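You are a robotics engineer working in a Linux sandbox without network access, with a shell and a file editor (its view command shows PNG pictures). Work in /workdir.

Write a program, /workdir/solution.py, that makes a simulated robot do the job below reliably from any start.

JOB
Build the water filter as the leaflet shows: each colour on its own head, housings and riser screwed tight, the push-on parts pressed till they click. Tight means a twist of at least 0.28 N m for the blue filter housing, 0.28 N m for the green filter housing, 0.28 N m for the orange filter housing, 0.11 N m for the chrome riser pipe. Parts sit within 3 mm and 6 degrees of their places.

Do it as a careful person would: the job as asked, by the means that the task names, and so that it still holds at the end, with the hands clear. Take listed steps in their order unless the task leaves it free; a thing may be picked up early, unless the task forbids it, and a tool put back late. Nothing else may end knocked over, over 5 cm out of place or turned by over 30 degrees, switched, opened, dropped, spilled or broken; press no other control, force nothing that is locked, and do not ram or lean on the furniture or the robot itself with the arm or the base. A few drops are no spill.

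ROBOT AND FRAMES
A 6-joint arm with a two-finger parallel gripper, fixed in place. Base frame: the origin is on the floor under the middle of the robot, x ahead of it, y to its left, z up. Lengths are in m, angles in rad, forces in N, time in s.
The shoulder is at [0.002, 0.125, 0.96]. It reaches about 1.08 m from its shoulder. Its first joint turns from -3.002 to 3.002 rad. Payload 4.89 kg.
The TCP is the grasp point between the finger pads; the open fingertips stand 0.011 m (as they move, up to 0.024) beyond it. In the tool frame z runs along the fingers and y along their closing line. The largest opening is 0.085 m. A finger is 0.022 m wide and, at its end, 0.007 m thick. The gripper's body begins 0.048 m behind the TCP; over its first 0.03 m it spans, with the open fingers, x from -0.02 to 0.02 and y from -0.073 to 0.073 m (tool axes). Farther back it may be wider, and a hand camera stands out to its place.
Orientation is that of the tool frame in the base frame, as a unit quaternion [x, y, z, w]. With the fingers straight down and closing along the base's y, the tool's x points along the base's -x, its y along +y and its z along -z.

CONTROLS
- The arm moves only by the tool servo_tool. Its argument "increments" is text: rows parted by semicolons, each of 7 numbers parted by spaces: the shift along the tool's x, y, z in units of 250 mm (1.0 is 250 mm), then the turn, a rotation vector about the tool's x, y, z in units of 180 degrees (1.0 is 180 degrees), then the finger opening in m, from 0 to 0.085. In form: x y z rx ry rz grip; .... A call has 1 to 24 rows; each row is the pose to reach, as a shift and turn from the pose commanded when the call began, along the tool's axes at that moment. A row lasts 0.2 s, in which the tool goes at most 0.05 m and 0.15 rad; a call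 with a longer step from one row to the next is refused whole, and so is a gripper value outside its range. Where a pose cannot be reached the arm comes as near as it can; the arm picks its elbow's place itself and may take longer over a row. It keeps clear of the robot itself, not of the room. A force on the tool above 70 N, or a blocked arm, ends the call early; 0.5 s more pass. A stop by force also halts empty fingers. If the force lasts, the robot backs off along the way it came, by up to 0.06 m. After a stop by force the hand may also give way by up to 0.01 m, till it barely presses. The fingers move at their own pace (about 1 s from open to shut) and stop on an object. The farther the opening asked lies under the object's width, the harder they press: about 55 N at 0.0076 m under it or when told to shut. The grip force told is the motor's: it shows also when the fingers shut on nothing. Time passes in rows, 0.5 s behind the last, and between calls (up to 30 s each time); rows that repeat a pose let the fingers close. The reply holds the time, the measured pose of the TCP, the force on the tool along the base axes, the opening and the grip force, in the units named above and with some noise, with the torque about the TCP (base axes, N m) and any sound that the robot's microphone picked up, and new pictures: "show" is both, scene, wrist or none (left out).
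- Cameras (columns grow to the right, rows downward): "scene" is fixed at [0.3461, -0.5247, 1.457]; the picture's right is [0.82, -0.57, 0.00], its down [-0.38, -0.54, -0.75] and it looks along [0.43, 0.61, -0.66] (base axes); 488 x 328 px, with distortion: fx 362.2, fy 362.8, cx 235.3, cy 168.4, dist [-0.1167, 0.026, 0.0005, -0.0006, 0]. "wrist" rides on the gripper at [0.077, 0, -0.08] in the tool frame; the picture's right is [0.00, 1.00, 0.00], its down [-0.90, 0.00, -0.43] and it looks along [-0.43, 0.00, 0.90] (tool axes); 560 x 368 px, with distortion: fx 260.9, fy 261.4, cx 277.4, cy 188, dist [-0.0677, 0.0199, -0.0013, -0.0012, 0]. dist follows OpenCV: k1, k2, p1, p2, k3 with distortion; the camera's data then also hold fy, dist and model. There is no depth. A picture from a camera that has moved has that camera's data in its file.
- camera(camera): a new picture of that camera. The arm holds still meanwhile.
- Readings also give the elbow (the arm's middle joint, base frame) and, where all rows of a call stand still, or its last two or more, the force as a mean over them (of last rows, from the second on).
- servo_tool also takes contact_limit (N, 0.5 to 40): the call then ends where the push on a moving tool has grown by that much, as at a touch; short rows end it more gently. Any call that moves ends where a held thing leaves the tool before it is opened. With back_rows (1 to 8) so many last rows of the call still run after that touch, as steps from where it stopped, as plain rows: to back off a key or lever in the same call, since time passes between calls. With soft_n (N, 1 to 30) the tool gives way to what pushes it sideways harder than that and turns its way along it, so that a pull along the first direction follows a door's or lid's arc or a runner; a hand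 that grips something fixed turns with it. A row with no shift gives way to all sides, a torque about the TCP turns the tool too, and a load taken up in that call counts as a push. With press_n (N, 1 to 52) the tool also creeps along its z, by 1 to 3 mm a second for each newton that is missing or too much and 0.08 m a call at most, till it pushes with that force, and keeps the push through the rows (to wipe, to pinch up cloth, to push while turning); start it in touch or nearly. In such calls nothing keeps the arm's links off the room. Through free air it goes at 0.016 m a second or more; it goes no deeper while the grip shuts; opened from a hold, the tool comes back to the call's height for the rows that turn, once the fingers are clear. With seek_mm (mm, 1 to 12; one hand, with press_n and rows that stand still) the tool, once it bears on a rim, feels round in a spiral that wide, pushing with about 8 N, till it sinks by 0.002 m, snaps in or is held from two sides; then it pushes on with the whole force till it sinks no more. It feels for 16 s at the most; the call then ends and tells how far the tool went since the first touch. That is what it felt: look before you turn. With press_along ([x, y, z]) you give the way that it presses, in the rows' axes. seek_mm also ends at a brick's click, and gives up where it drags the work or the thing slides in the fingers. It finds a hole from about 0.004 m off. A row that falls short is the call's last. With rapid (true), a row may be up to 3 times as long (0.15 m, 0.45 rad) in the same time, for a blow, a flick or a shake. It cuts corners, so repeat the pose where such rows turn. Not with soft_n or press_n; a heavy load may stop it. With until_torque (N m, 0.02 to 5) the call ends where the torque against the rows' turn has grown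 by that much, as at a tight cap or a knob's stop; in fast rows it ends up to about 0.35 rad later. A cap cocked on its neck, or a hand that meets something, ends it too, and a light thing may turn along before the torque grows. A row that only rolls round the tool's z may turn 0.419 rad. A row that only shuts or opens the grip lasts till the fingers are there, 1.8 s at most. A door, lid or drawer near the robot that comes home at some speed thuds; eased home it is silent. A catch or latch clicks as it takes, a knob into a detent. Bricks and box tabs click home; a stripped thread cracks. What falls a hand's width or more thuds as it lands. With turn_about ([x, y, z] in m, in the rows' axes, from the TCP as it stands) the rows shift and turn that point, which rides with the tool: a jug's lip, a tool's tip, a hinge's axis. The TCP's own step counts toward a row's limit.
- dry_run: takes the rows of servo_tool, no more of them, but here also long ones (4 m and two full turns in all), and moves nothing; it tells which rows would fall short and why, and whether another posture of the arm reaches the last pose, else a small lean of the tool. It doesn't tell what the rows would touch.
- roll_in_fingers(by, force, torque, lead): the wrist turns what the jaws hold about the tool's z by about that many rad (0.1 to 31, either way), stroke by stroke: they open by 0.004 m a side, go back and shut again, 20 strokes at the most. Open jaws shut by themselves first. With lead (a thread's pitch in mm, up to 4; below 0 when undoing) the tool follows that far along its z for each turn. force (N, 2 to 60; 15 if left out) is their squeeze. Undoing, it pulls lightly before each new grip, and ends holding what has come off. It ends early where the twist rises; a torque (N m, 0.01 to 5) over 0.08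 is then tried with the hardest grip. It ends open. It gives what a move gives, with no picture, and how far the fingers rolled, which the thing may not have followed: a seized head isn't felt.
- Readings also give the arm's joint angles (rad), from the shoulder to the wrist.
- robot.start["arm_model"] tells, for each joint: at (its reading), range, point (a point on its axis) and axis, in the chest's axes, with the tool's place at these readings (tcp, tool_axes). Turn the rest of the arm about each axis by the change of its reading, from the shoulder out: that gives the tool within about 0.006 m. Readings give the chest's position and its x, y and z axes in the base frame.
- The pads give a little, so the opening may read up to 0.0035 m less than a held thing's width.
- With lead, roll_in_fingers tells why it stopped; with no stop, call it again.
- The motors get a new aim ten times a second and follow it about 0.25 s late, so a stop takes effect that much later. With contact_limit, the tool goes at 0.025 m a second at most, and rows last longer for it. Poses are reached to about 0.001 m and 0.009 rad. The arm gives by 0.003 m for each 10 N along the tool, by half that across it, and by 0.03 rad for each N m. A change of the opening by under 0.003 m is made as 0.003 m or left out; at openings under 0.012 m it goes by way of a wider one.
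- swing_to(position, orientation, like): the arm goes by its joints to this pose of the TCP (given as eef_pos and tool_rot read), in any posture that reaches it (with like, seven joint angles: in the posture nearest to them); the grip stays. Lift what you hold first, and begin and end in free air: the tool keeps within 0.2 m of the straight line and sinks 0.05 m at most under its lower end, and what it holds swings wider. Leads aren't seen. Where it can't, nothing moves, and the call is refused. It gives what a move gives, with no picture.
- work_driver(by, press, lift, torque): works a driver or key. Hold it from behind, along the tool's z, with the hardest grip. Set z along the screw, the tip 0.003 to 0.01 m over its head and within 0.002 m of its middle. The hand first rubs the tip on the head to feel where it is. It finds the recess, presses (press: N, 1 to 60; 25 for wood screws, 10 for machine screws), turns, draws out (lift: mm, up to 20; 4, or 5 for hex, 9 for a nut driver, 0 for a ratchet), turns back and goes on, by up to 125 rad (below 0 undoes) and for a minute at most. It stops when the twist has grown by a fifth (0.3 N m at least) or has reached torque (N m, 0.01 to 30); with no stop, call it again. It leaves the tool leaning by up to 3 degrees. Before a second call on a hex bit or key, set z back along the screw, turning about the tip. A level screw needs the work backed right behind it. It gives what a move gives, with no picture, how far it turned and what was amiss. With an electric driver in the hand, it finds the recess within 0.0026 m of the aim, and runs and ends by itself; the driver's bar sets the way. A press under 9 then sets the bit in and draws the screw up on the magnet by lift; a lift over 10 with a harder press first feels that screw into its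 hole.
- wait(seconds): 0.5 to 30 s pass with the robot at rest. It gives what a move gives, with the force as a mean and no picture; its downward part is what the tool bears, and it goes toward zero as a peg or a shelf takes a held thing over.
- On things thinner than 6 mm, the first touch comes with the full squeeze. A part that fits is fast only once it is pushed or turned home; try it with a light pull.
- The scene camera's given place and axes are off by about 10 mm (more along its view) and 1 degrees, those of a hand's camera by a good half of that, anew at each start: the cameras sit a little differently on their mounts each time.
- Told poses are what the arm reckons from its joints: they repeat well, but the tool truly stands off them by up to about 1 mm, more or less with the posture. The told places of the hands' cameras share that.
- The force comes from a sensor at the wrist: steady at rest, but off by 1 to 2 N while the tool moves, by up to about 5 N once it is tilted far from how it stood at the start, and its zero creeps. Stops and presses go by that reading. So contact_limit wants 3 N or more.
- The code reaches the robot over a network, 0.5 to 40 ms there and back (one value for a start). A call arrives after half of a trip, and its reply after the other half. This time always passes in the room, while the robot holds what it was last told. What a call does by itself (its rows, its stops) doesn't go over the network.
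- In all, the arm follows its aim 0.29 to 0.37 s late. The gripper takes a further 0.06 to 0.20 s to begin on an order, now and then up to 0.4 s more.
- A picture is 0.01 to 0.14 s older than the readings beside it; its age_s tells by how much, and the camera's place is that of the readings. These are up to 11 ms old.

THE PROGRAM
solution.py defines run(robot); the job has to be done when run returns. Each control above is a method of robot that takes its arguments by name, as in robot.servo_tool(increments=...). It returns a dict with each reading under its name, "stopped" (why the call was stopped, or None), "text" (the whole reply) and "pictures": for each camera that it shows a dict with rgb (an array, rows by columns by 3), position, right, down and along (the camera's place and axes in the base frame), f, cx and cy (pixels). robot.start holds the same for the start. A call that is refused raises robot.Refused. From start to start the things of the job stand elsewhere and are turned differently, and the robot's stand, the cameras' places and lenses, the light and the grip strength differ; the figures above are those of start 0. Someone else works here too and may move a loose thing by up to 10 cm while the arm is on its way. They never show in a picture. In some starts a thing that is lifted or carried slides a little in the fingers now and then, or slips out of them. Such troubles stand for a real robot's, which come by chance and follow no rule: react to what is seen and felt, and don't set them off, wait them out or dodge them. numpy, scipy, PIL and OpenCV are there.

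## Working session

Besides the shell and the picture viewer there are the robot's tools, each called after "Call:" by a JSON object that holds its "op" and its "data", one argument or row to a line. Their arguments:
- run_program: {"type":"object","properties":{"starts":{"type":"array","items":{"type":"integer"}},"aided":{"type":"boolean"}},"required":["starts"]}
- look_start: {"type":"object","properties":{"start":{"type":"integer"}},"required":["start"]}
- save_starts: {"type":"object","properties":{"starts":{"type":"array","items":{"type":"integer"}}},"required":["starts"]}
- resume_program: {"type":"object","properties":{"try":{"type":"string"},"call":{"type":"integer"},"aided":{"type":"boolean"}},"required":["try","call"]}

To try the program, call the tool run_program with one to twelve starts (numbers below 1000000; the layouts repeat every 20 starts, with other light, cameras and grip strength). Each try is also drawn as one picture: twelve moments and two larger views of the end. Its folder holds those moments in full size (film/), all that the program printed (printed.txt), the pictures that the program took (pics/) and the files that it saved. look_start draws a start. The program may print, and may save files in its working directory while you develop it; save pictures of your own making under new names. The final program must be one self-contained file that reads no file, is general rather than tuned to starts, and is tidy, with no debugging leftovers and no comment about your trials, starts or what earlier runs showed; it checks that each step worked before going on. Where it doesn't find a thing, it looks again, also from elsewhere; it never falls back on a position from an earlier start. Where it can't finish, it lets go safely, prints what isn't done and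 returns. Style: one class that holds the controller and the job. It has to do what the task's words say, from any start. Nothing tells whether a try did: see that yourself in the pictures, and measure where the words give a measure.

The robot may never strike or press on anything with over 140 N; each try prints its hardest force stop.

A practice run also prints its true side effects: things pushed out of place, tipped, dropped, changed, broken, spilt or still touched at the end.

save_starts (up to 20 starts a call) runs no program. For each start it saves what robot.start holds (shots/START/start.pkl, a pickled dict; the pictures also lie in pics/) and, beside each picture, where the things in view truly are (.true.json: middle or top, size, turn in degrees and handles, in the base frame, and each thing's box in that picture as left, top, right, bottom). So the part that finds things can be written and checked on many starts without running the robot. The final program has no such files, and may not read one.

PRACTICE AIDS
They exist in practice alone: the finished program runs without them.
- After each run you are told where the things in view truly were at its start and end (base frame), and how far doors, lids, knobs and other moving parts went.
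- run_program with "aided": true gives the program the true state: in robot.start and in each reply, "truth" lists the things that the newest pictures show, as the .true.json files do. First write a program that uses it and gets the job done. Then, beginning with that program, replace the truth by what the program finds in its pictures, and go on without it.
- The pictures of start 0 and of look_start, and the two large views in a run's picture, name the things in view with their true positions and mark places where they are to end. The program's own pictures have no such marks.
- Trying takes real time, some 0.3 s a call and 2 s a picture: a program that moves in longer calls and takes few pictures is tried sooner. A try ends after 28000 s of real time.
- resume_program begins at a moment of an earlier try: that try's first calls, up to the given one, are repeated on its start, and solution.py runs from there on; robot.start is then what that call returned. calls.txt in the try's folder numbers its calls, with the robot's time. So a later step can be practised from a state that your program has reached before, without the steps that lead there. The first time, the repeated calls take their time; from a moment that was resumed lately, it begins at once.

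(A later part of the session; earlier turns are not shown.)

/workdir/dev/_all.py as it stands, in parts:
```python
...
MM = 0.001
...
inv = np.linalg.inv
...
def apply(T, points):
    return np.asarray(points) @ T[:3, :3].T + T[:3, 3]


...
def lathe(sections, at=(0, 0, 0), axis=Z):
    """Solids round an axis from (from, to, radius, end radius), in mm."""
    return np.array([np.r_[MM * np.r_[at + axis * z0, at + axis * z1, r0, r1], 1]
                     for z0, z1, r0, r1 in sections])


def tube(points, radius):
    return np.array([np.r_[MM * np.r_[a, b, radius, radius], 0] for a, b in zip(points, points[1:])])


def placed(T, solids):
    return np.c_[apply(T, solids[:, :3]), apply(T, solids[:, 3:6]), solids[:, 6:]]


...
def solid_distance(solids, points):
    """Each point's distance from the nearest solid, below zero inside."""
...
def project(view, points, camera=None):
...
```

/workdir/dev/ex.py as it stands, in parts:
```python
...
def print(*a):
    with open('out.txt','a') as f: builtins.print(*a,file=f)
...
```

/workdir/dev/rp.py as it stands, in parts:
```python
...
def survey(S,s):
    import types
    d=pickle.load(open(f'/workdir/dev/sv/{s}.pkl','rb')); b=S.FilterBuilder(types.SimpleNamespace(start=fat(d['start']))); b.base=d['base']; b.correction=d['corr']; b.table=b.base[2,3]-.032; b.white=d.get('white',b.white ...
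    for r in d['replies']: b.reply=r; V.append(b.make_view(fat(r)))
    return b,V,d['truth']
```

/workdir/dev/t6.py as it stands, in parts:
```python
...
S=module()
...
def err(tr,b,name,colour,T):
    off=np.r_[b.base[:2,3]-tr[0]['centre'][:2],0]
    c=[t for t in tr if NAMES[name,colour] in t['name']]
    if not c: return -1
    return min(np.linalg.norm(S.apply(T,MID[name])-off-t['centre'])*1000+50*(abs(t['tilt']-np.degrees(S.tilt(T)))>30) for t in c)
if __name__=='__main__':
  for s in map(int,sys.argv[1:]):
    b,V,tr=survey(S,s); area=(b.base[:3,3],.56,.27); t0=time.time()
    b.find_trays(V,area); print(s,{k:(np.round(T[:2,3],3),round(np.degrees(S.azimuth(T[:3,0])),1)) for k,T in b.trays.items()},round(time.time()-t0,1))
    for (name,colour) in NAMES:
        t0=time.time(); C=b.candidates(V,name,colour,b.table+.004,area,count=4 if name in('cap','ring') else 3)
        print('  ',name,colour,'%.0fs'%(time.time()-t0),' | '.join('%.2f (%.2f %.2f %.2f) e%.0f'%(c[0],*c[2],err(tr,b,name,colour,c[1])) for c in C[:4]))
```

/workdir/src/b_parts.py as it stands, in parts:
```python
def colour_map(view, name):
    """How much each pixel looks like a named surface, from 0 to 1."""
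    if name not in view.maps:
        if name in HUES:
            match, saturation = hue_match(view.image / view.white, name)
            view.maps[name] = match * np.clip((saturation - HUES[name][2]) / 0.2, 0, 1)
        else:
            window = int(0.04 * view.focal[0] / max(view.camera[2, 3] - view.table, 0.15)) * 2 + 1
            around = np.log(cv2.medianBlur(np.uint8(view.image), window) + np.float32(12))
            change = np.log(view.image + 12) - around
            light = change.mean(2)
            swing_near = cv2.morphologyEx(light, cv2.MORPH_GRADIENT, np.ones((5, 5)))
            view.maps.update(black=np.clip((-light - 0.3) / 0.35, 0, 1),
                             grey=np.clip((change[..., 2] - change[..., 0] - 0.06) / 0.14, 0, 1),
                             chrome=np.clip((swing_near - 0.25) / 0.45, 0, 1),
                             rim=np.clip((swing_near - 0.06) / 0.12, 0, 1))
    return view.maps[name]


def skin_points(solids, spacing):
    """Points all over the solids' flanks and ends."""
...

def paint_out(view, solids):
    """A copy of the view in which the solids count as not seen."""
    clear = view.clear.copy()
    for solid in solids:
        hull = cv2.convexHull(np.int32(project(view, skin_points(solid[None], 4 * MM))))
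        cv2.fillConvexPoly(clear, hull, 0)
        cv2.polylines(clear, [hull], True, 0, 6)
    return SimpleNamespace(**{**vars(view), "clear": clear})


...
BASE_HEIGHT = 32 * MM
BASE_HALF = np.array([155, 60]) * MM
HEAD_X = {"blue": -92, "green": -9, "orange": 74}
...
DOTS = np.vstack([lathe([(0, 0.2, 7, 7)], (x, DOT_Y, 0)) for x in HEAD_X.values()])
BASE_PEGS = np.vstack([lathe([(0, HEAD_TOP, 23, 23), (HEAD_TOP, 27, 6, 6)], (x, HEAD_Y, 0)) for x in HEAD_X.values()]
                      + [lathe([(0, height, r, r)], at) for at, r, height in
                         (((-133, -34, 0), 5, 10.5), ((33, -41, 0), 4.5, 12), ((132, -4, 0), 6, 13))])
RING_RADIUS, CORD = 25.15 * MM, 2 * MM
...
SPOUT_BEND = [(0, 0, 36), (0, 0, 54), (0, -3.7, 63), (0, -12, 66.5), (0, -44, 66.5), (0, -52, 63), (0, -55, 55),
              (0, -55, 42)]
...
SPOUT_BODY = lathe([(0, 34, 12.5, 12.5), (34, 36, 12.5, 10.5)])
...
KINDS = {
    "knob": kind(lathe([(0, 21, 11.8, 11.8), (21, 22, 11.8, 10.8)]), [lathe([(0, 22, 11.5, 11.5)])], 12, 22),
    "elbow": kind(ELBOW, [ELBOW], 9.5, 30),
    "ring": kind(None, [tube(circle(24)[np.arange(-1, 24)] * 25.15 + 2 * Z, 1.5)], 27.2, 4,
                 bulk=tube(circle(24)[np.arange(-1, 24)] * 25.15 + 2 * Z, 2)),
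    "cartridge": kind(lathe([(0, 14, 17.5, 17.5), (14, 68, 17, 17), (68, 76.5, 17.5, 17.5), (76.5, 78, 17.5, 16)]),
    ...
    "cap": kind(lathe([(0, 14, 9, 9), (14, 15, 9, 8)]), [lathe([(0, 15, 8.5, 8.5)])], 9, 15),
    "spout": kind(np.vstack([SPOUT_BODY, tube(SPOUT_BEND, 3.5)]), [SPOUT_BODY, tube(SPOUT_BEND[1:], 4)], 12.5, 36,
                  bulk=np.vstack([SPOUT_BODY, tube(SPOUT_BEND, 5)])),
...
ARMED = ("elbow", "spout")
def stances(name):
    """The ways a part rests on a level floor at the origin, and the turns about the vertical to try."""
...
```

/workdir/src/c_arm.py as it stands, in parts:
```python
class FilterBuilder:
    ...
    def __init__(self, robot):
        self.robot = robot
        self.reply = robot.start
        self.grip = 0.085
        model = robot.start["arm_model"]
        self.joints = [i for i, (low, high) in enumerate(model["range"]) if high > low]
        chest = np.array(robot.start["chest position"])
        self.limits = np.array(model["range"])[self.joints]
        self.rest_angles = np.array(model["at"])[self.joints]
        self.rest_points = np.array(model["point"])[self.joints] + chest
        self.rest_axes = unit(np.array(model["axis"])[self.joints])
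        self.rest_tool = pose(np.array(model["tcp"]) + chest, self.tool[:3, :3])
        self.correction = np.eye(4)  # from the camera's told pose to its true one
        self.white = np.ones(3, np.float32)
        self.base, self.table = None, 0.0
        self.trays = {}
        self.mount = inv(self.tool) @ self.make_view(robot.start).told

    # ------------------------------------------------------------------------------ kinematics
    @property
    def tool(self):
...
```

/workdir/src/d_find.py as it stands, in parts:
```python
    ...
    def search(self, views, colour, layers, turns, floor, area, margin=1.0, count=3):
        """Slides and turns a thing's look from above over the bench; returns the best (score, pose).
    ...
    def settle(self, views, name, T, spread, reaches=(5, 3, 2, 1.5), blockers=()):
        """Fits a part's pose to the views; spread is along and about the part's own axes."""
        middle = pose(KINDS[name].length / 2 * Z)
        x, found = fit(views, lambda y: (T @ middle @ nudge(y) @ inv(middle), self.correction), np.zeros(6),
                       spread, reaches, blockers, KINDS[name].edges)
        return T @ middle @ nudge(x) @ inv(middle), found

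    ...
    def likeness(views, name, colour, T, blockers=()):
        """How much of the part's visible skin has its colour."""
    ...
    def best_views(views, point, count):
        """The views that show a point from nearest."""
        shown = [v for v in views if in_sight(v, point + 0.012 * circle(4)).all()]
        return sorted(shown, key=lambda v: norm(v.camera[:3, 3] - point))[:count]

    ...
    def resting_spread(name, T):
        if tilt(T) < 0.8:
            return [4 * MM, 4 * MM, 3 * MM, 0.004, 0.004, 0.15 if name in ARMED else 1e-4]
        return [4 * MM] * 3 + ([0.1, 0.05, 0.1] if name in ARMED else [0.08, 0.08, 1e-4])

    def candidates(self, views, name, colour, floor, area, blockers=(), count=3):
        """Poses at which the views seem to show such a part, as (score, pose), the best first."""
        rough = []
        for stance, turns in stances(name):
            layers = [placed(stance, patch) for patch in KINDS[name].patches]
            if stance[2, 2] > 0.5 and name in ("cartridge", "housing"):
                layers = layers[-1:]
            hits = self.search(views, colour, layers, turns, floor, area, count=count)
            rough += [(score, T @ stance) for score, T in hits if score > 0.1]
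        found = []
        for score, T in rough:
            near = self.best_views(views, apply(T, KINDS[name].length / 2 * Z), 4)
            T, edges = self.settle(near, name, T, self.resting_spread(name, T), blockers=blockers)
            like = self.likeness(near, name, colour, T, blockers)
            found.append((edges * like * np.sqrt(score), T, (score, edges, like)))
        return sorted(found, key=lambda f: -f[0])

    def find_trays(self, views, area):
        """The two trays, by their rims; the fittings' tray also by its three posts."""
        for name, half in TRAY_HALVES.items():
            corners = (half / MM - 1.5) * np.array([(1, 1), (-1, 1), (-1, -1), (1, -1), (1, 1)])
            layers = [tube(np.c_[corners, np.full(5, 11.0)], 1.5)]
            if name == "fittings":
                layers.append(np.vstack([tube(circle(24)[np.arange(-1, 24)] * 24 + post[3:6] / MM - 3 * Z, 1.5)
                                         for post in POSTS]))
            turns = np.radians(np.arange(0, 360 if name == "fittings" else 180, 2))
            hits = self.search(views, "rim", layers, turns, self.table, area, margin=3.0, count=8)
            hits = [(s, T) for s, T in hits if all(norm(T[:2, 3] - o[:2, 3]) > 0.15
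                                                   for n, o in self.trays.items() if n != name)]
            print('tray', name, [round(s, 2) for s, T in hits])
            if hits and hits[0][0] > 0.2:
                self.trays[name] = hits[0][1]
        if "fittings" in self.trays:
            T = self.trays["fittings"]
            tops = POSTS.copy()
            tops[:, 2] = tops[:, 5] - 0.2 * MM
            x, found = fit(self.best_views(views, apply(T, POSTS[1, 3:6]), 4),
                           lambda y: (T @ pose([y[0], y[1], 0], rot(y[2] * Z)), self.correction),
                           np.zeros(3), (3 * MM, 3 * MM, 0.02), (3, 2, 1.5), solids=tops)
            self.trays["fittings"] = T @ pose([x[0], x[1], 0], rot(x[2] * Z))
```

View /workdir/v/a.png

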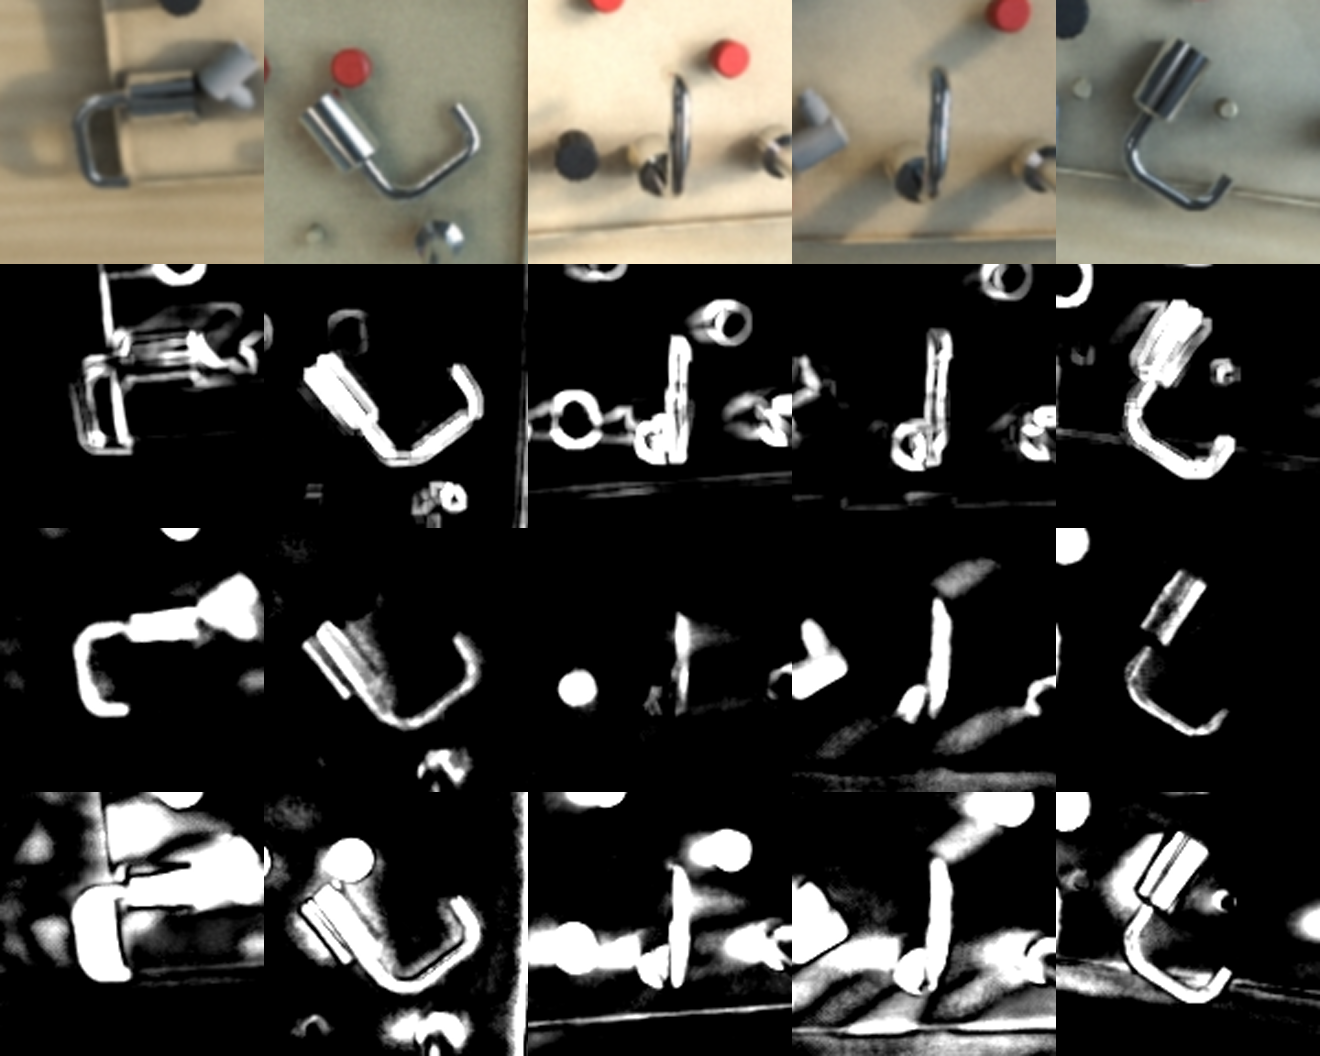

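```bash
cd /workdir; python3 - <<'E'
p='/workdir/src/b_parts.py'; s=open(p).read()
old=s[s.index("            swing_near ="):s.index("    return view.maps[name]")]
s=s.replace(old,'''            contrast = cv2.morphologyEx(light, cv2.MORPH_GRADIENT, np.ones((5, 5)))
            grey = np.clip((change[..., 2] - change[..., 0] - 0.04) / 0.12, 0, 1)
            view.maps.update(black=np.clip((-light - 0.3) / 0.35, 0, 1), grey=grey,
                             chrome=np.minimum(np.clip((contrast - 0.25) / 0.6, 0, 0.75) + 0.6 * grey, 1),
                             rim=np.clip((contrast - 0.06) / 0.12, 0, 1))
''')
old=s[s.index("def paint_out"):s.index("CELL =")]
s=s.replace(old,'''def paint_out(view, clouds):
    """A copy of the view in which these convex clouds of points count as not seen."""
    clear = view.clear.copy()
    for cloud in clouds:
        hull = cv2.convexHull(np.int32(project(view, cloud)))
        cv2.fillConvexPoly(clear, hull, 0)
        cv2.polylines(clear, [hull], True, 0, 4)
    return SimpleNamespace(**{**vars(view), "clear": clear})


''')
s=s.replace('[SPOUT_BODY, tube(SPOUT_BEND[1:], 4)]','[lathe([(0, 36, 10, 10)]), tube(SPOUT_BEND[1:], 3.5)]')
open(p,'w').write(s)
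p='/workdir/src/c_arm.py'; s=open(p).read()
s=s.replace("""        self.trays = {}
""","""        self.trays = {}
        self.parts = [SimpleNamespace(name=name, colour=colour, pose=None, seat=None) for name, colour in (
            *(("housing", c) for c in HEAD_X), *(("cartridge", c) for c in HEAD_X), *[("cap", "red")] * 3,
            *[("ring", "black")] * 3, ("knob", "black"), ("riser", "chrome"), ("spout", "chrome"), ("elbow", "grey"))]
""")
open(p,'w').write(s)
p='/workdir/src/d_find.py'; s=open(p).read()
old=s[s.index("    def candidates"):s.index("    def find_trays")]
s=s.replace(old,'''    def candidates(self, views, part, floors, area, count):
        """Poses at which the views seem to show the part, as (score, pose), the best first."""
        name, found = part.name, []
        for floor, (stance, turns) in itertools.product(floors, stances(name)):
            layers = [placed(stance, patch) for patch in KINDS[name].patches]
            if stance[2, 2] > 0.5 and name in ("cartridge", "housing"):
                layers = layers[-1:]
            margin = 2.0 if part.colour == "chrome" else 1.0
            for score, T in self.search(views, part.colour, layers, turns, floor, area, margin, count):
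                if score > 0.12:
                    T = T @ stance
                    near = self.best_views(views, apply(T, KINDS[name].length / 2 * Z), 4)
                    T, edges = self.settle(near, name, T, self.resting_spread(name, T))
                    like = self.likeness(near, name, part.colour, T)
                    found.append((edges * like * np.sqrt(score), T, (score, edges, like)))
        return sorted(found, key=lambda f: -f[0])

    def bulk(self, part):
        return placed(part.pose, KINDS[part.name].bulk)

    def clouds(self, part):
        return [skin_points(solid[None], 5 * MM) for solid in self.bulk(part)]

    def locate(self, views, wanted, area, on_base=False):
        """Sets the poses of the wanted parts that show in the area; the others get none."""
        for part in wanted:
            part.pose = None
        known = [c for p in self.parts if p.pose is not None for c in self.clouds(p)]
        if on_base:
            known += [skin_points(solid[None], 5 * MM) for solid in placed(self.base, np.vstack([BASE_PEGS, DOTS]))]
        else:
            known.append(apply(self.base, list(itertools.product(*np.outer(BASE_HALF, (-1, 1)), (-BASE_HEIGHT, 0.012)))))
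        views = [paint_out(view, known) for view in views]
        for (name, _), group in itertools.groupby(wanted, lambda p: (p.name, p.colour)):
            group = list(group)
            floors = [self.base[2, 3] if on_base else self.table + 4 * MM]
            if name == "ring":
                floors.append(floors[0] + 13 * MM)
            found = self.candidates(views, group[0], floors, area, len(group) + (4 if name in ARMED else 2))
            for part in group:
                taken = [self.bulk(p) for p in self.parts if p.pose is not None]
                found = [f for f in found if f[0] > 0.07 and all(
                    solid_distance(solids, apply(f[1], KINDS[name].patches[0][:, :6].reshape(-1, 2, 3).mean(1))).min()
                    > 0.5 * min(KINDS[name].radius, 2 * CORD if name == "ring" else 1) for solids in taken)]
                if found:
                    part.pose = found[0][1]
                    part.dbg = found[0][0], found[0][2], [(round(f[0], 2), f[1]) for f in found[1:4]]
                    views = [paint_out(view, self.clouds(part)) for view in views]

''')
s=s.replace("            print('tray', name, [round(s, 2) for s, T in hits])\n","            self.dbg = getattr(self, 'dbg', []) + [[round(s, 2) for s, T in hits[:2]]]\n")
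open(p,'w').write(s)
p='/workdir/dev/t6.py'; s=open(p).read()
s=s[:s.index("if __name__")]+'''if __name__=='__main__':
  for s in map(int,sys.argv[1:]):
    b,V,tr=survey(S,s); area=(b.base[:3,3],.56,.27); t0=time.time()
    b.find_trays(V,area); b.locate(V,b.parts,area)
    ring=np.array([t for t in tr if 'sealing' in t['name']][1]['centre'])+np.r_[b.base[:2,3]-tr[0]['centre'][:2],0]
    print(s,'%.0fs'%(time.time()-t0),b.dbg,(1000*S.apply(S.inv(b.trays['fittings']),ring))[:2].round(),' '.join(p.name[:3]+(' NONE' if p.pose is None else ' %d%s'%(100*p.dbg[0],(lambda e:'' if e<3.5 else '!e%d'%e)(err(tr,b,p.name,p.colour,p.pose)))) for p in b.parts),flush=True)
    pickle.dump((b.trays,[p.pose for p in b.parts]),open(f'/workdir/dev/sv/f{s}.pkl','wb'))
'''
open(p,'w').write(s)
E
export OMP_NUM_THREADS=1 OPENBLAS_NUM_THREADS=1; python3 dev/t6.py 0 1 2 3 4 5 6 7 8 9 > /tmp/o1 2>&1 & python3 dev/t6.py 10 11 12 13 14 15 16 17 18 19 > /tmp/o2 2>&1; wait; cat /tmp/o1 /tmp/o2
```

```text
0 17s [[0.48, 0.28], [0.33, 0.23]] [ -0. -80.] hou 38 hou 40 hou 33 car 38 car 38 car 30 cap 53 cap 51 cap 38 rin 75 rin 71 rin 61 kno 41 ris 18 spo 31 elb 28
1 17s [[0.48, 0.29], [0.37, 0.27]] [  2. -80.] hou 41 hou 40 hou 32 car 26 car 37 car 37 cap 53 cap 52 cap 37 rin 70 rin 68 rin 67 kno 45 ris 20 spo 28 elb 20!e63
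2 17s [[0.49, 0.31], [0.42, 0.33]] [  1. -80.] hou 40 hou 46 hou 33 car 26 car 42 car 45 cap 56 cap 55 cap 31 rin 74 rin 71 rin 71 kno 50 ris 26 spo 30 elb 34
3 17s [[0.54, 0.32], [0.33]] [  0. -80.] hou 36 hou 31 hou 11!e8 car 30 car 35 car 36 cap 54 cap 53 cap 53 rin 79 rin 76 rin 75 kno 48 ris 21 spo 23 elb 37
4 17s [[0.48, 0.31], [0.37, 0.32]] [  1. -80.] hou 36 hou 30 hou 37 car 31 car 32 car 38 cap 47 cap 42 cap 36 rin 67!e3 rin 62!e3 rin 62 kno 36 ris 18 spo 19 elb 25
5 17s [[0.53, 0.32], [0.42, 0.31]] [ -0. -80.] hou 47 hou 39 hou 42 car 29 car 54 car 52 cap 60 cap 59 cap 58 rin 80 rin 79 rin 78 kno 49 ris 24 spo 40 elb 34
6 16s [[0.49, 0.3], [0.41, 0.35]] [  2. -80.] hou 44 hou 42 hou 36 car 33 car 44 car 37 cap 53 cap 46 cap 34 rin 74 rin 73 rin 69 kno 41 ris 25 spo 29!e3 elb 34!e6
7 16s [[0.5, 0.31], [0.39, 0.33]] [  1. -81.] hou 45 hou 44 hou 33 car 18 car 36 car 39 cap 48 cap 46 cap 39 rin 66 rin 65 rin 65 kno 30 ris 24 spo 31 elb 37
8 16s [[0.5, 0.31], [0.44, 0.29]] [  1. -81.] hou 50 hou 37 hou 44 car 35 car 52 car 57 cap 60 cap 56 cap 55 rin 76 rin 73 rin 70 kno 48 ris 30 spo 36 elb 38
9 16s [[0.53, 0.33], [0.46, 0.3]] [  1. -80.] hou 41 hou 30 hou 37 car 34 car 38 car 36 cap 59 cap 58 cap 55 rin 78 rin 77 rin 74 kno 47 ris 22 spo 22 elb 20
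10 18s [[0.54, 0.3], [0.29]] [  2. -81.] hou 32 hou 34 hou 10!e9 car 33 car 29 car 34 cap 55 cap 54 cap 31 rin 70 rin 68 rin 64 kno 49 ris 22 spo 21 elb 32
11 18s [[0.52, 0.32], [0.37, 0.3]] [  2. -81.] hou 36 hou 39 hou 12 car 25!e3 car 45 car 38 cap 56 cap 56 cap 52 rin 75 rin 72 rin 71 kno 45 ris 19 spo 26 elb 32
12 16s [[0.48, 0.28], [0.27]] [  0. -80.] hou 41 hou 38 hou 33 car 18 car 40 car 35 cap 51 cap 45 cap 44 rin 74 rin 71 rin 67 kno 41 ris 14 spo 20 elb 19!e3
13 16s [[0.5, 0.29], [0.39, 0.31]] [ -1. -79.] hou 39 hou 40 hou 36 car 53 car 38 car 41 cap 55 cap 53 cap 49 rin 74 rin 73 rin 71 kno 46 ris 23 spo 32 elb 29
14 17s [[0.55, 0.33], [0.42, 0.38]] [  1. -81.] hou 40 hou 46 hou 26 car 39 car 43 car 37 cap 53 cap 52 cap 42 rin 66 rin 64 rin 62 kno 42 ris 22 spo 33 elb 35
15 17s [[0.57, 0.36], [0.43, 0.33]] [  1. -81.] hou 38 hou 27 hou 29 car 31 car 29 car 32 cap 52 cap 46 cap 28 rin 68 rin 67 rin 61 kno 43 ris 21 spo 25 elb 29
16 16s [[0.53, 0.32], [0.4, 0.29]] [  1. -79.] hou 49 hou 45 hou 39 car 24 car 51 car 43 cap 56 cap 56 cap 56 rin 84 rin 78 rin 77 kno 51 ris 29 spo 21 elb 34
17 16s [[0.49, 0.3], [0.37, 0.27]] [  1. -80.] hou 43 hou 39 hou 24 car 30 car 37 car 32 cap 53 cap 50 cap 41 rin 72 rin 70 rin 70 kno 47 ris 26 spo 38 elb 36
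18 15s [[0.44, 0.26], [0.32, 0.22]] [  0. -80.] hou 39 hou 36 hou 27 car 36 car 29 car 30 cap 44 cap 40 cap 27 rin 57!e3 rin 55!e3 rin 55!e3 kno 34 ris 12 spo NONE elb 19!e225
19 16s [[0.5, 0.31], [0.38, 0.3]] [  1. -80.] hou 37 hou 46 hou 37 car 15 car 44 car 45 cap 56 cap 55 cap 55 rin 74 rin 73 rin 70 kno 41 ris 26 spo 29 elb 40
```

```bash
cd /workdir && wc -l src/*.py && cat src/a_head.py
```

```text
  337 src/a_head.py
  122 src/b_parts.py
  243 src/c_arm.py
  133 src/d_find.py
  835 total
"""Builds the water filter of the leaflet, guided by the wrist camera and the force sensor.

Poses are 4 x 4 matrices in the robot's frame. A part's own frame has its origin in the middle of
its lower end and z along its axis; the arm of the elbow and of the spout points along its -y.
The filter base's frame lies on its top face, with x to its right and y to its back.
"""
import itertools
import re
from types import SimpleNamespace

import cv2
import numpy as np
from scipy import ndimage
from scipy.optimize import least_squares
from scipy.spatial.transform import Rotation

MM = 0.001
X, Y, Z = np.eye(3)
norm = np.linalg.norm
inv = np.linalg.inv


# ------------------------------------------------------------------------------------- geometry
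def rot(vector):
    return cv2.Rodrigues(np.array(vector, float))[0]


def rotvec(R):
    return Rotation.from_matrix(R).as_rotvec()


def pose(p=(0, 0, 0), R=np.eye(3)):
    T = np.eye(4)
    T[:3, :3], T[:3, 3] = R, p
    return T


def nudge(x):
    """The pose made of a shift and a rotation vector."""
    return pose(x[:3], rot(x[3:6]))


def shifted(T, d):
    return pose(T[:3, 3] + d, T[:3, :3])


def apply(T, points):
    return np.asarray(points) @ T[:3, :3].T + T[:3, 3]


def unit(v):
    return v / (norm(v, axis=-1, keepdims=True) + 1e-12)


def heading(angle):
    return np.array([np.cos(angle), np.sin(angle), 0.0])


def azimuth(v):
    return np.arctan2(v[1], v[0])


def wrap(angle, about=0.0):
    return (angle - about + np.pi) % (2 * np.pi) - np.pi + about


def swing(a, b):
    """The least rotation vector that takes direction a to direction b."""
    axis = np.cross(a, b)
    return unit(axis) * np.arctan2(norm(axis), a @ b)


def hanging(yaw, lean=(0, 0, 0)):
    """The tool with its fingers down, turned about the vertical and then leant."""
    return rot(lean) @ rot(yaw * Z) @ np.diag([-1.0, 1.0, -1.0])


def yaw_and_lean(R):
    lean = swing(-Z, R[:, 2])
    return azimuth(-(rot(-lean) @ R)[:, 0]), lean


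def tilt(T):
    """The angle between a frame's z and the vertical, whichever way it points."""
    return np.arccos(min(1.0, abs(T[2, 2])))


def circle(count):
    angles = np.arange(count) * 2 * np.pi / count
    return np.c_[np.cos(angles), np.sin(angles), np.zeros(count)]


# A solid is a cone between two points: (a, b, radius at a, radius at b, whether its rims show).
def lathe(sections, at=(0, 0, 0), axis=Z):
    """Solids round an axis from (from, to, radius, end radius), in mm."""
    return np.array([np.r_[MM * np.r_[at + axis * z0, at + axis * z1, r0, r1], 1]
                     for z0, z1, r0, r1 in sections])


def tube(points, radius):
    return np.array([np.r_[MM * np.r_[a, b, radius, radius], 0] for a, b in zip(points, points[1:])])


def placed(T, solids):
    return np.c_[apply(T, solids[:, :3]), apply(T, solids[:, 3:6]), solids[:, 6:]]


def across(axis):
    first = unit(np.cross(axis, [0.31, 0.52, 0.79]))
    return first, np.cross(axis, first)


def on_surface(solids, along, angle):
    """Surface points, one on each solid, and the direction round the axis there."""
    span = solids[:, 3:6] - solids[:, :3]
    first, second = across(unit(span))
    radial = first * np.cos(angle)[:, None] + second * np.sin(angle)[:, None]
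    radius = solids[:, 6] + (solids[:, 7] - solids[:, 6]) * along
    points = solids[:, :3] + span * along[:, None] + radial * radius[:, None]
    return points, np.cross(unit(span), radial)


def hidden(solids, points, eye, skin=0.3 * MM):
    """Which points lie behind or inside the solids, seen from the eye."""
    span = solids[:, 3:6] - solids[:, :3]
    length, axis = norm(span, axis=1)[:, None], unit(span)[:, None]
    start, ray = points[None] - solids[:, None, :3], (eye - points)[None]
    height, climb = (start * axis).sum(-1), (ray * axis).sum(-1) + 1e-12
    t0, t1 = (skin - height) / climb, (length - skin - height) / climb
    enter, leave = np.maximum(np.minimum(t0, t1), 0), np.minimum(np.maximum(t0, t1), 1)
    start, ray = start - height[..., None] * axis, ray - climb[..., None] * axis
    t = np.clip(-(start * ray).sum(-1) / ((ray ** 2).sum(-1) + 1e-12), enter, leave)
    radius = solids[:, 6:7] + (solids[:, 7:8] - solids[:, 6:7]) * (height + t * climb) / length
    inside = norm(start + t[..., None] * ray, axis=-1) < radius - skin
    return ((leave > enter) & (length > 2 * skin) & inside).any(0)


def outline(solids, eye, spacing):
    """Points and tangents of the rims and flanks that the eye sees."""
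    rows = []
    for i, solid in enumerate(solids):
        span, to_eye = solid[3:6] - solid[:3], eye - solid[:3]
        length, axis = norm(span), unit(span)
        for end in ((0, 1) if length > 0.5 * MM else (1,)) if solid[8] else ():
            count = max(10, int(2 * np.pi * solid[6 + end] / spacing))
            rows += [(i, end, 2 * np.pi * k / count, 0) for k in range(count)]
        side = np.array(across(axis)) @ to_eye
        graze = (solid[6] - (solid[6] - solid[7]) / length * (to_eye @ axis)) / (norm(side) + 1e-9)
        count = round(length * norm(side) / norm(to_eye) / spacing)
        if abs(graze) < 1:
            rows += [(i, (k + 0.5) / count, azimuth(side) + sign * np.arccos(graze), 1)
                     for sign in (-1, 1) for k in range(count)]
    index, along, angle, flank = np.array(rows).T
    chosen = solids[index.astype(int)]
    points, tangents = on_surface(chosen, along, angle)
    tangents = np.where(flank[:, None], unit(on_surface(chosen, along + 0.01, angle)[0] - points), tangents)
    seen = ~hidden(solids, points, eye)
    return points[seen], tangents[seen]


def solid_distance(solids, points):
    """Each point's distance from the nearest solid, below zero inside."""
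    span = solids[:, 3:6] - solids[:, :3]
    axis, half = unit(span), norm(span, axis=1) / 2
    offset = points[:, None] - (solids[:, :3] + span / 2)
    height = np.einsum("psk,sk->ps", offset, axis)
    out = np.sqrt(np.maximum((offset ** 2).sum(-1) - height ** 2, 0)) - solids[:, 6:8].max(1)
    beyond = abs(height) - half
    return (np.hypot(np.maximum(out, 0), np.maximum(beyond, 0)) + np.minimum(np.maximum(out, beyond), 0)).min(1)


def box_distance(T, low, high, points):
    local = apply(inv(T), points)
    out = np.maximum(low - local, local - high)
    return norm(np.maximum(out, 0), axis=1) + np.minimum(out.max(1), 0)


def fingertip(opening):
    """How far the fingertips stand beyond the TCP; the linkage swings them out as they close."""
    return np.sqrt(0.0567 ** 2 - (0.037 - (0.085 - opening) / 2) ** 2) - 0.032


def finger_points(opening, side):
    """Points on one finger's skin, in the tool's frame."""
    back = np.array([0, 3, 6.5, 10, 14, 19, 25, 31, 37]) * MM
    thick = np.interp(back, [0, 0.010, 0.036], [0.007, 0.012, 0.015])
    return np.array([(x, side * (opening / 2 + share * t), fingertip(opening) - b)
                     for b, t in zip(back, thick) for share in (0, 0.5, 1)
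                     for x in np.linspace(-0.011, 0.011, 7 if b < 0.012 else 3)])


def linkage_balls(opening):
    """Balls (x, y, z, radius) that cover the links behind the fingers."""
    half, tip = opening / 2, fingertip(opening)
    inner, outer = np.array([half + 0.0075, tip - 0.0445]), np.array([half + 0.0255, tip - 0.051])
    links = ((inner, outer, 0.008), (inner, (0.0132, -0.0775), 0.013), (outer, (0.06, -0.08), 0.006))
    return np.array([(x, side * y, z, 0.007) for a, b, width in links for y, z in np.linspace(a, b, 5)
                     for x in (-width, 0, width) for side in (-1, 1)])


# The palm, the wrist, and the camera with its bracket.
HAND_BALLS = np.array([(0, 0, -0.102, 0.042), (0, 0, -0.14, 0.048), (0, 0, -0.19, 0.052), (0, 0, -0.245, 0.068),
                       (0.05, 0, -0.11, 0.025), (0.083, -0.012, -0.092, 0.028), (0.083, 0.012, -0.092, 0.028)])


# ------------------------------------------------------------------------------------- pictures
def project(view, points, camera=None):
    camera = view.camera if camera is None else camera
    local = (points - camera[:3, 3]) @ camera[:3, :3]
    depth = np.maximum(local[..., 2], MM)
    x, y = np.clip(local[..., 0] / depth, -1.6, 1.6), np.clip(local[..., 1] / depth, -1.6, 1.6)
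    k1, k2, p1, p2, k3 = view.dist
    r2 = x * x + y * y
    k = 1 + r2 * (k1 + r2 * (k2 + r2 * k3))
    return np.stack([x * k + 2 * p1 * x * y + p2 * (r2 + 2 * x * x),
                     y * k + p1 * (r2 + 2 * y * y) + 2 * p2 * x * y], -1) * view.focal + view.centre


def on_plane(view, pixels, z):
    """Where the rays through these pixels meet the level plane at height z."""
    K = np.array([[view.focal[0], 0, view.centre[0]], [0, view.focal[1], view.centre[1]], [0, 0, 1]])
    flat = cv2.undistortPoints(np.array(pixels, float).reshape(-1, 1, 2), K, view.dist)[:, 0]
    rays = np.c_[flat, np.ones(len(flat))] @ view.camera[:3, :3].T
    return view.camera[:3, 3] + rays * ((z - view.camera[2, 3]) / rays[:, 2:])


def sample(image, pixels):
    if image.ndim == 3:
        return np.stack([sample(image[..., c], pixels) for c in range(image.shape[2])], -1)
    return ndimage.map_coordinates(image, [pixels[..., 1], pixels[..., 0]], order=1, mode="nearest")


def in_sight(view, points, blockers=()):
    """Which points are in the picture and behind neither the fingers nor the blocking solids."""
    seen = sample(view.clear, project(view, points)) > 0.99
    return seen & ~hidden(blockers, points, view.camera[:3, 3]) if len(blockers) else seen


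def image_normals(view, points, tangents):
    pixels = project(view, points)
    along = unit(project(view, points + 0.1 * MM * tangents) - pixels)
    return pixels, along, np.c_[-along[:, 1], along[:, 0]]


def find_edges(view, points, tangents, reach):
    """The best edge within reach (pixels) across each outline point: place, normal and weight."""
    pixels, along, normal = image_normals(view, points, tangents)
    steps = np.arange(-reach - 1, reach + 1.01, 0.5)
    line = pixels[:, None] + normal[:, None] * steps[:, None]
    profile = np.mean([sample(view.image, line + k * along[:, None]) for k in (-0.8, 0, 0.8)], axis=0)
    slope = norm(profile[:, 2:] - profile[:, :-2], axis=-1)
    before, here, after, steps = slope[:, :-2], slope[:, 1:-1], slope[:, 2:], steps[2:-2]
    score = ((here >= before) & (here >= after)) * np.sqrt(here) * np.exp(-(steps / reach) ** 2)
    best = np.arange(len(points)), score.argmax(1)
    a, b, c = before[best], here[best], after[best]
    offset = steps[best[1]] + 0.5 * np.clip(0.5 * (a - c) / (a - 2 * b + c - 1e-9), -0.5, 0.5)
    return pixels + normal * offset[:, None], normal, np.clip((b - 3) / 20, 0, 1) * (score[best] > 0)


def find_cord(view, points, tangents, reach):
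    """Like find_edges, for the middle of a sealing ring's dark cord."""
    pixels, _, normal = image_normals(view, points, tangents)
    half = view.focal[0] * CORD / ((points - view.camera[:3, 3]) @ view.camera[:3, 2])
    steps = np.arange(-reach, reach + 0.01, 0.25)
    light = np.log(view.image.max(2) + 15)

    def at(offset):
        return sample(light, pixels[:, None] + normal[:, None] * (steps + offset[:, None])[..., None])

    falls, rises = np.maximum(at(-half - 1) - at(1 - half), 0), np.maximum(at(half + 1) - at(half - 1), 0)
    score = np.sqrt(falls * rises) * np.exp(-0.5 * (steps / reach) ** 2)
    return pixels + normal * steps[score.argmax(1), None], normal, np.clip(score.max(1) / 0.3 - 0.2, 0, 1)


def fit(views, model, x, spread, reaches, blockers=(), solids=None):
    """Fits a model to the edges in the views.

    model(x) gives the thing's pose and the camera's correction; spread is how far each unknown may
    be off. Without solids the thing is a sealing ring. Returns x and the share of outline found.
    """
    x = np.array(x, float)
    first, stiffness = x.copy(), 1 / np.array(spread, float) ** 2
    for reach in reaches:
        T, correction = model(x)
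        found = []
        for view in views:
            view.camera = view.told @ correction
            if solids is None:
                points, tangents = RING_RADIUS * circle(72), np.cross(Z, circle(72))
            else:
                points, tangents = outline(solids, apply(inv(T), view.camera[:3, 3]), 1.5 * MM)
            seen = in_sight(view, apply(T, points), blockers)
            if seen.any():
                finder = find_cord if solids is None else find_edges
                found.append((view, points[seen],
                              *finder(view, apply(T, points[seen]), tangents[seen] @ T[:3, :3].T, reach)))
        if not found:
            return first, 0.0

        def misses(y):
            T, correction = model(y)
            return np.concatenate([((project(v, apply(T, p), v.told @ correction) - edge) * n).sum(1)
                                   for v, p, edge, n, _ in found])

        weight, miss = np.concatenate([f[-1] for f in found]), misses(x)
        J = np.array([(misses(x + 1e-5 * d) - miss) / 1e-5 for d in np.eye(len(x))]).T
        step = np.zeros(len(x))
        for _ in range(7):
            w = weight / (1 + ((miss + J @ step) / (0.3 * reach)) ** 2)
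            step = -np.linalg.solve((J.T * w) @ J + np.diag(stiffness), (J.T * w) @ miss + stiffness * (x - first))
        x = x + step
    return x, float(np.sum(weight * (abs(miss + J @ step) < 0.8)) / max(len(weight), 20))


# Hue, its tolerance (degrees) and the least saturation.
HUES = {"blue": (218, 28, 0.33), "green": (130, 35, 0.2), "orange": (26, 14, 0.38), "red": (358, 14, 0.33)}


def hue_match(image, colour):
    """How well each pixel has the colour's hue, from 0 to 1, and its saturation."""
    hue, saturation, value = cv2.split(cv2.cvtColor(np.float32(image / 255), cv2.COLOR_RGB2HSV))
    middle, width, _ = HUES[colour]
    off = abs((hue - middle + 180) % 360 - 180)
    return np.clip(3 - 2.5 * off / width, 0, 1) * (value > 0.06), saturation


def round_spots(view, colour):
    """Middles and radii (pixels) of the compact patches of a colour, at several strengths."""
    match, saturation = hue_match(view.image, colour)
    spots = []
    for level in (0.15, 0.25, 0.4, 0.55):
        mask = (match > 0.5) & (saturation > level) & (view.clear > 0)
        _, _, stats, middles = cv2.connectedComponentsWithStats(mask.astype(np.uint8))
        spots += [(*m, np.sqrt(area / np.pi)) for (_, _, w, h, area), m in zip(stats[1:], middles[1:])
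                  if area > 20 and area > 0.5 * max(w, h) ** 2 * 0.75]
    return np.array(spots).reshape(-1, 3)
```

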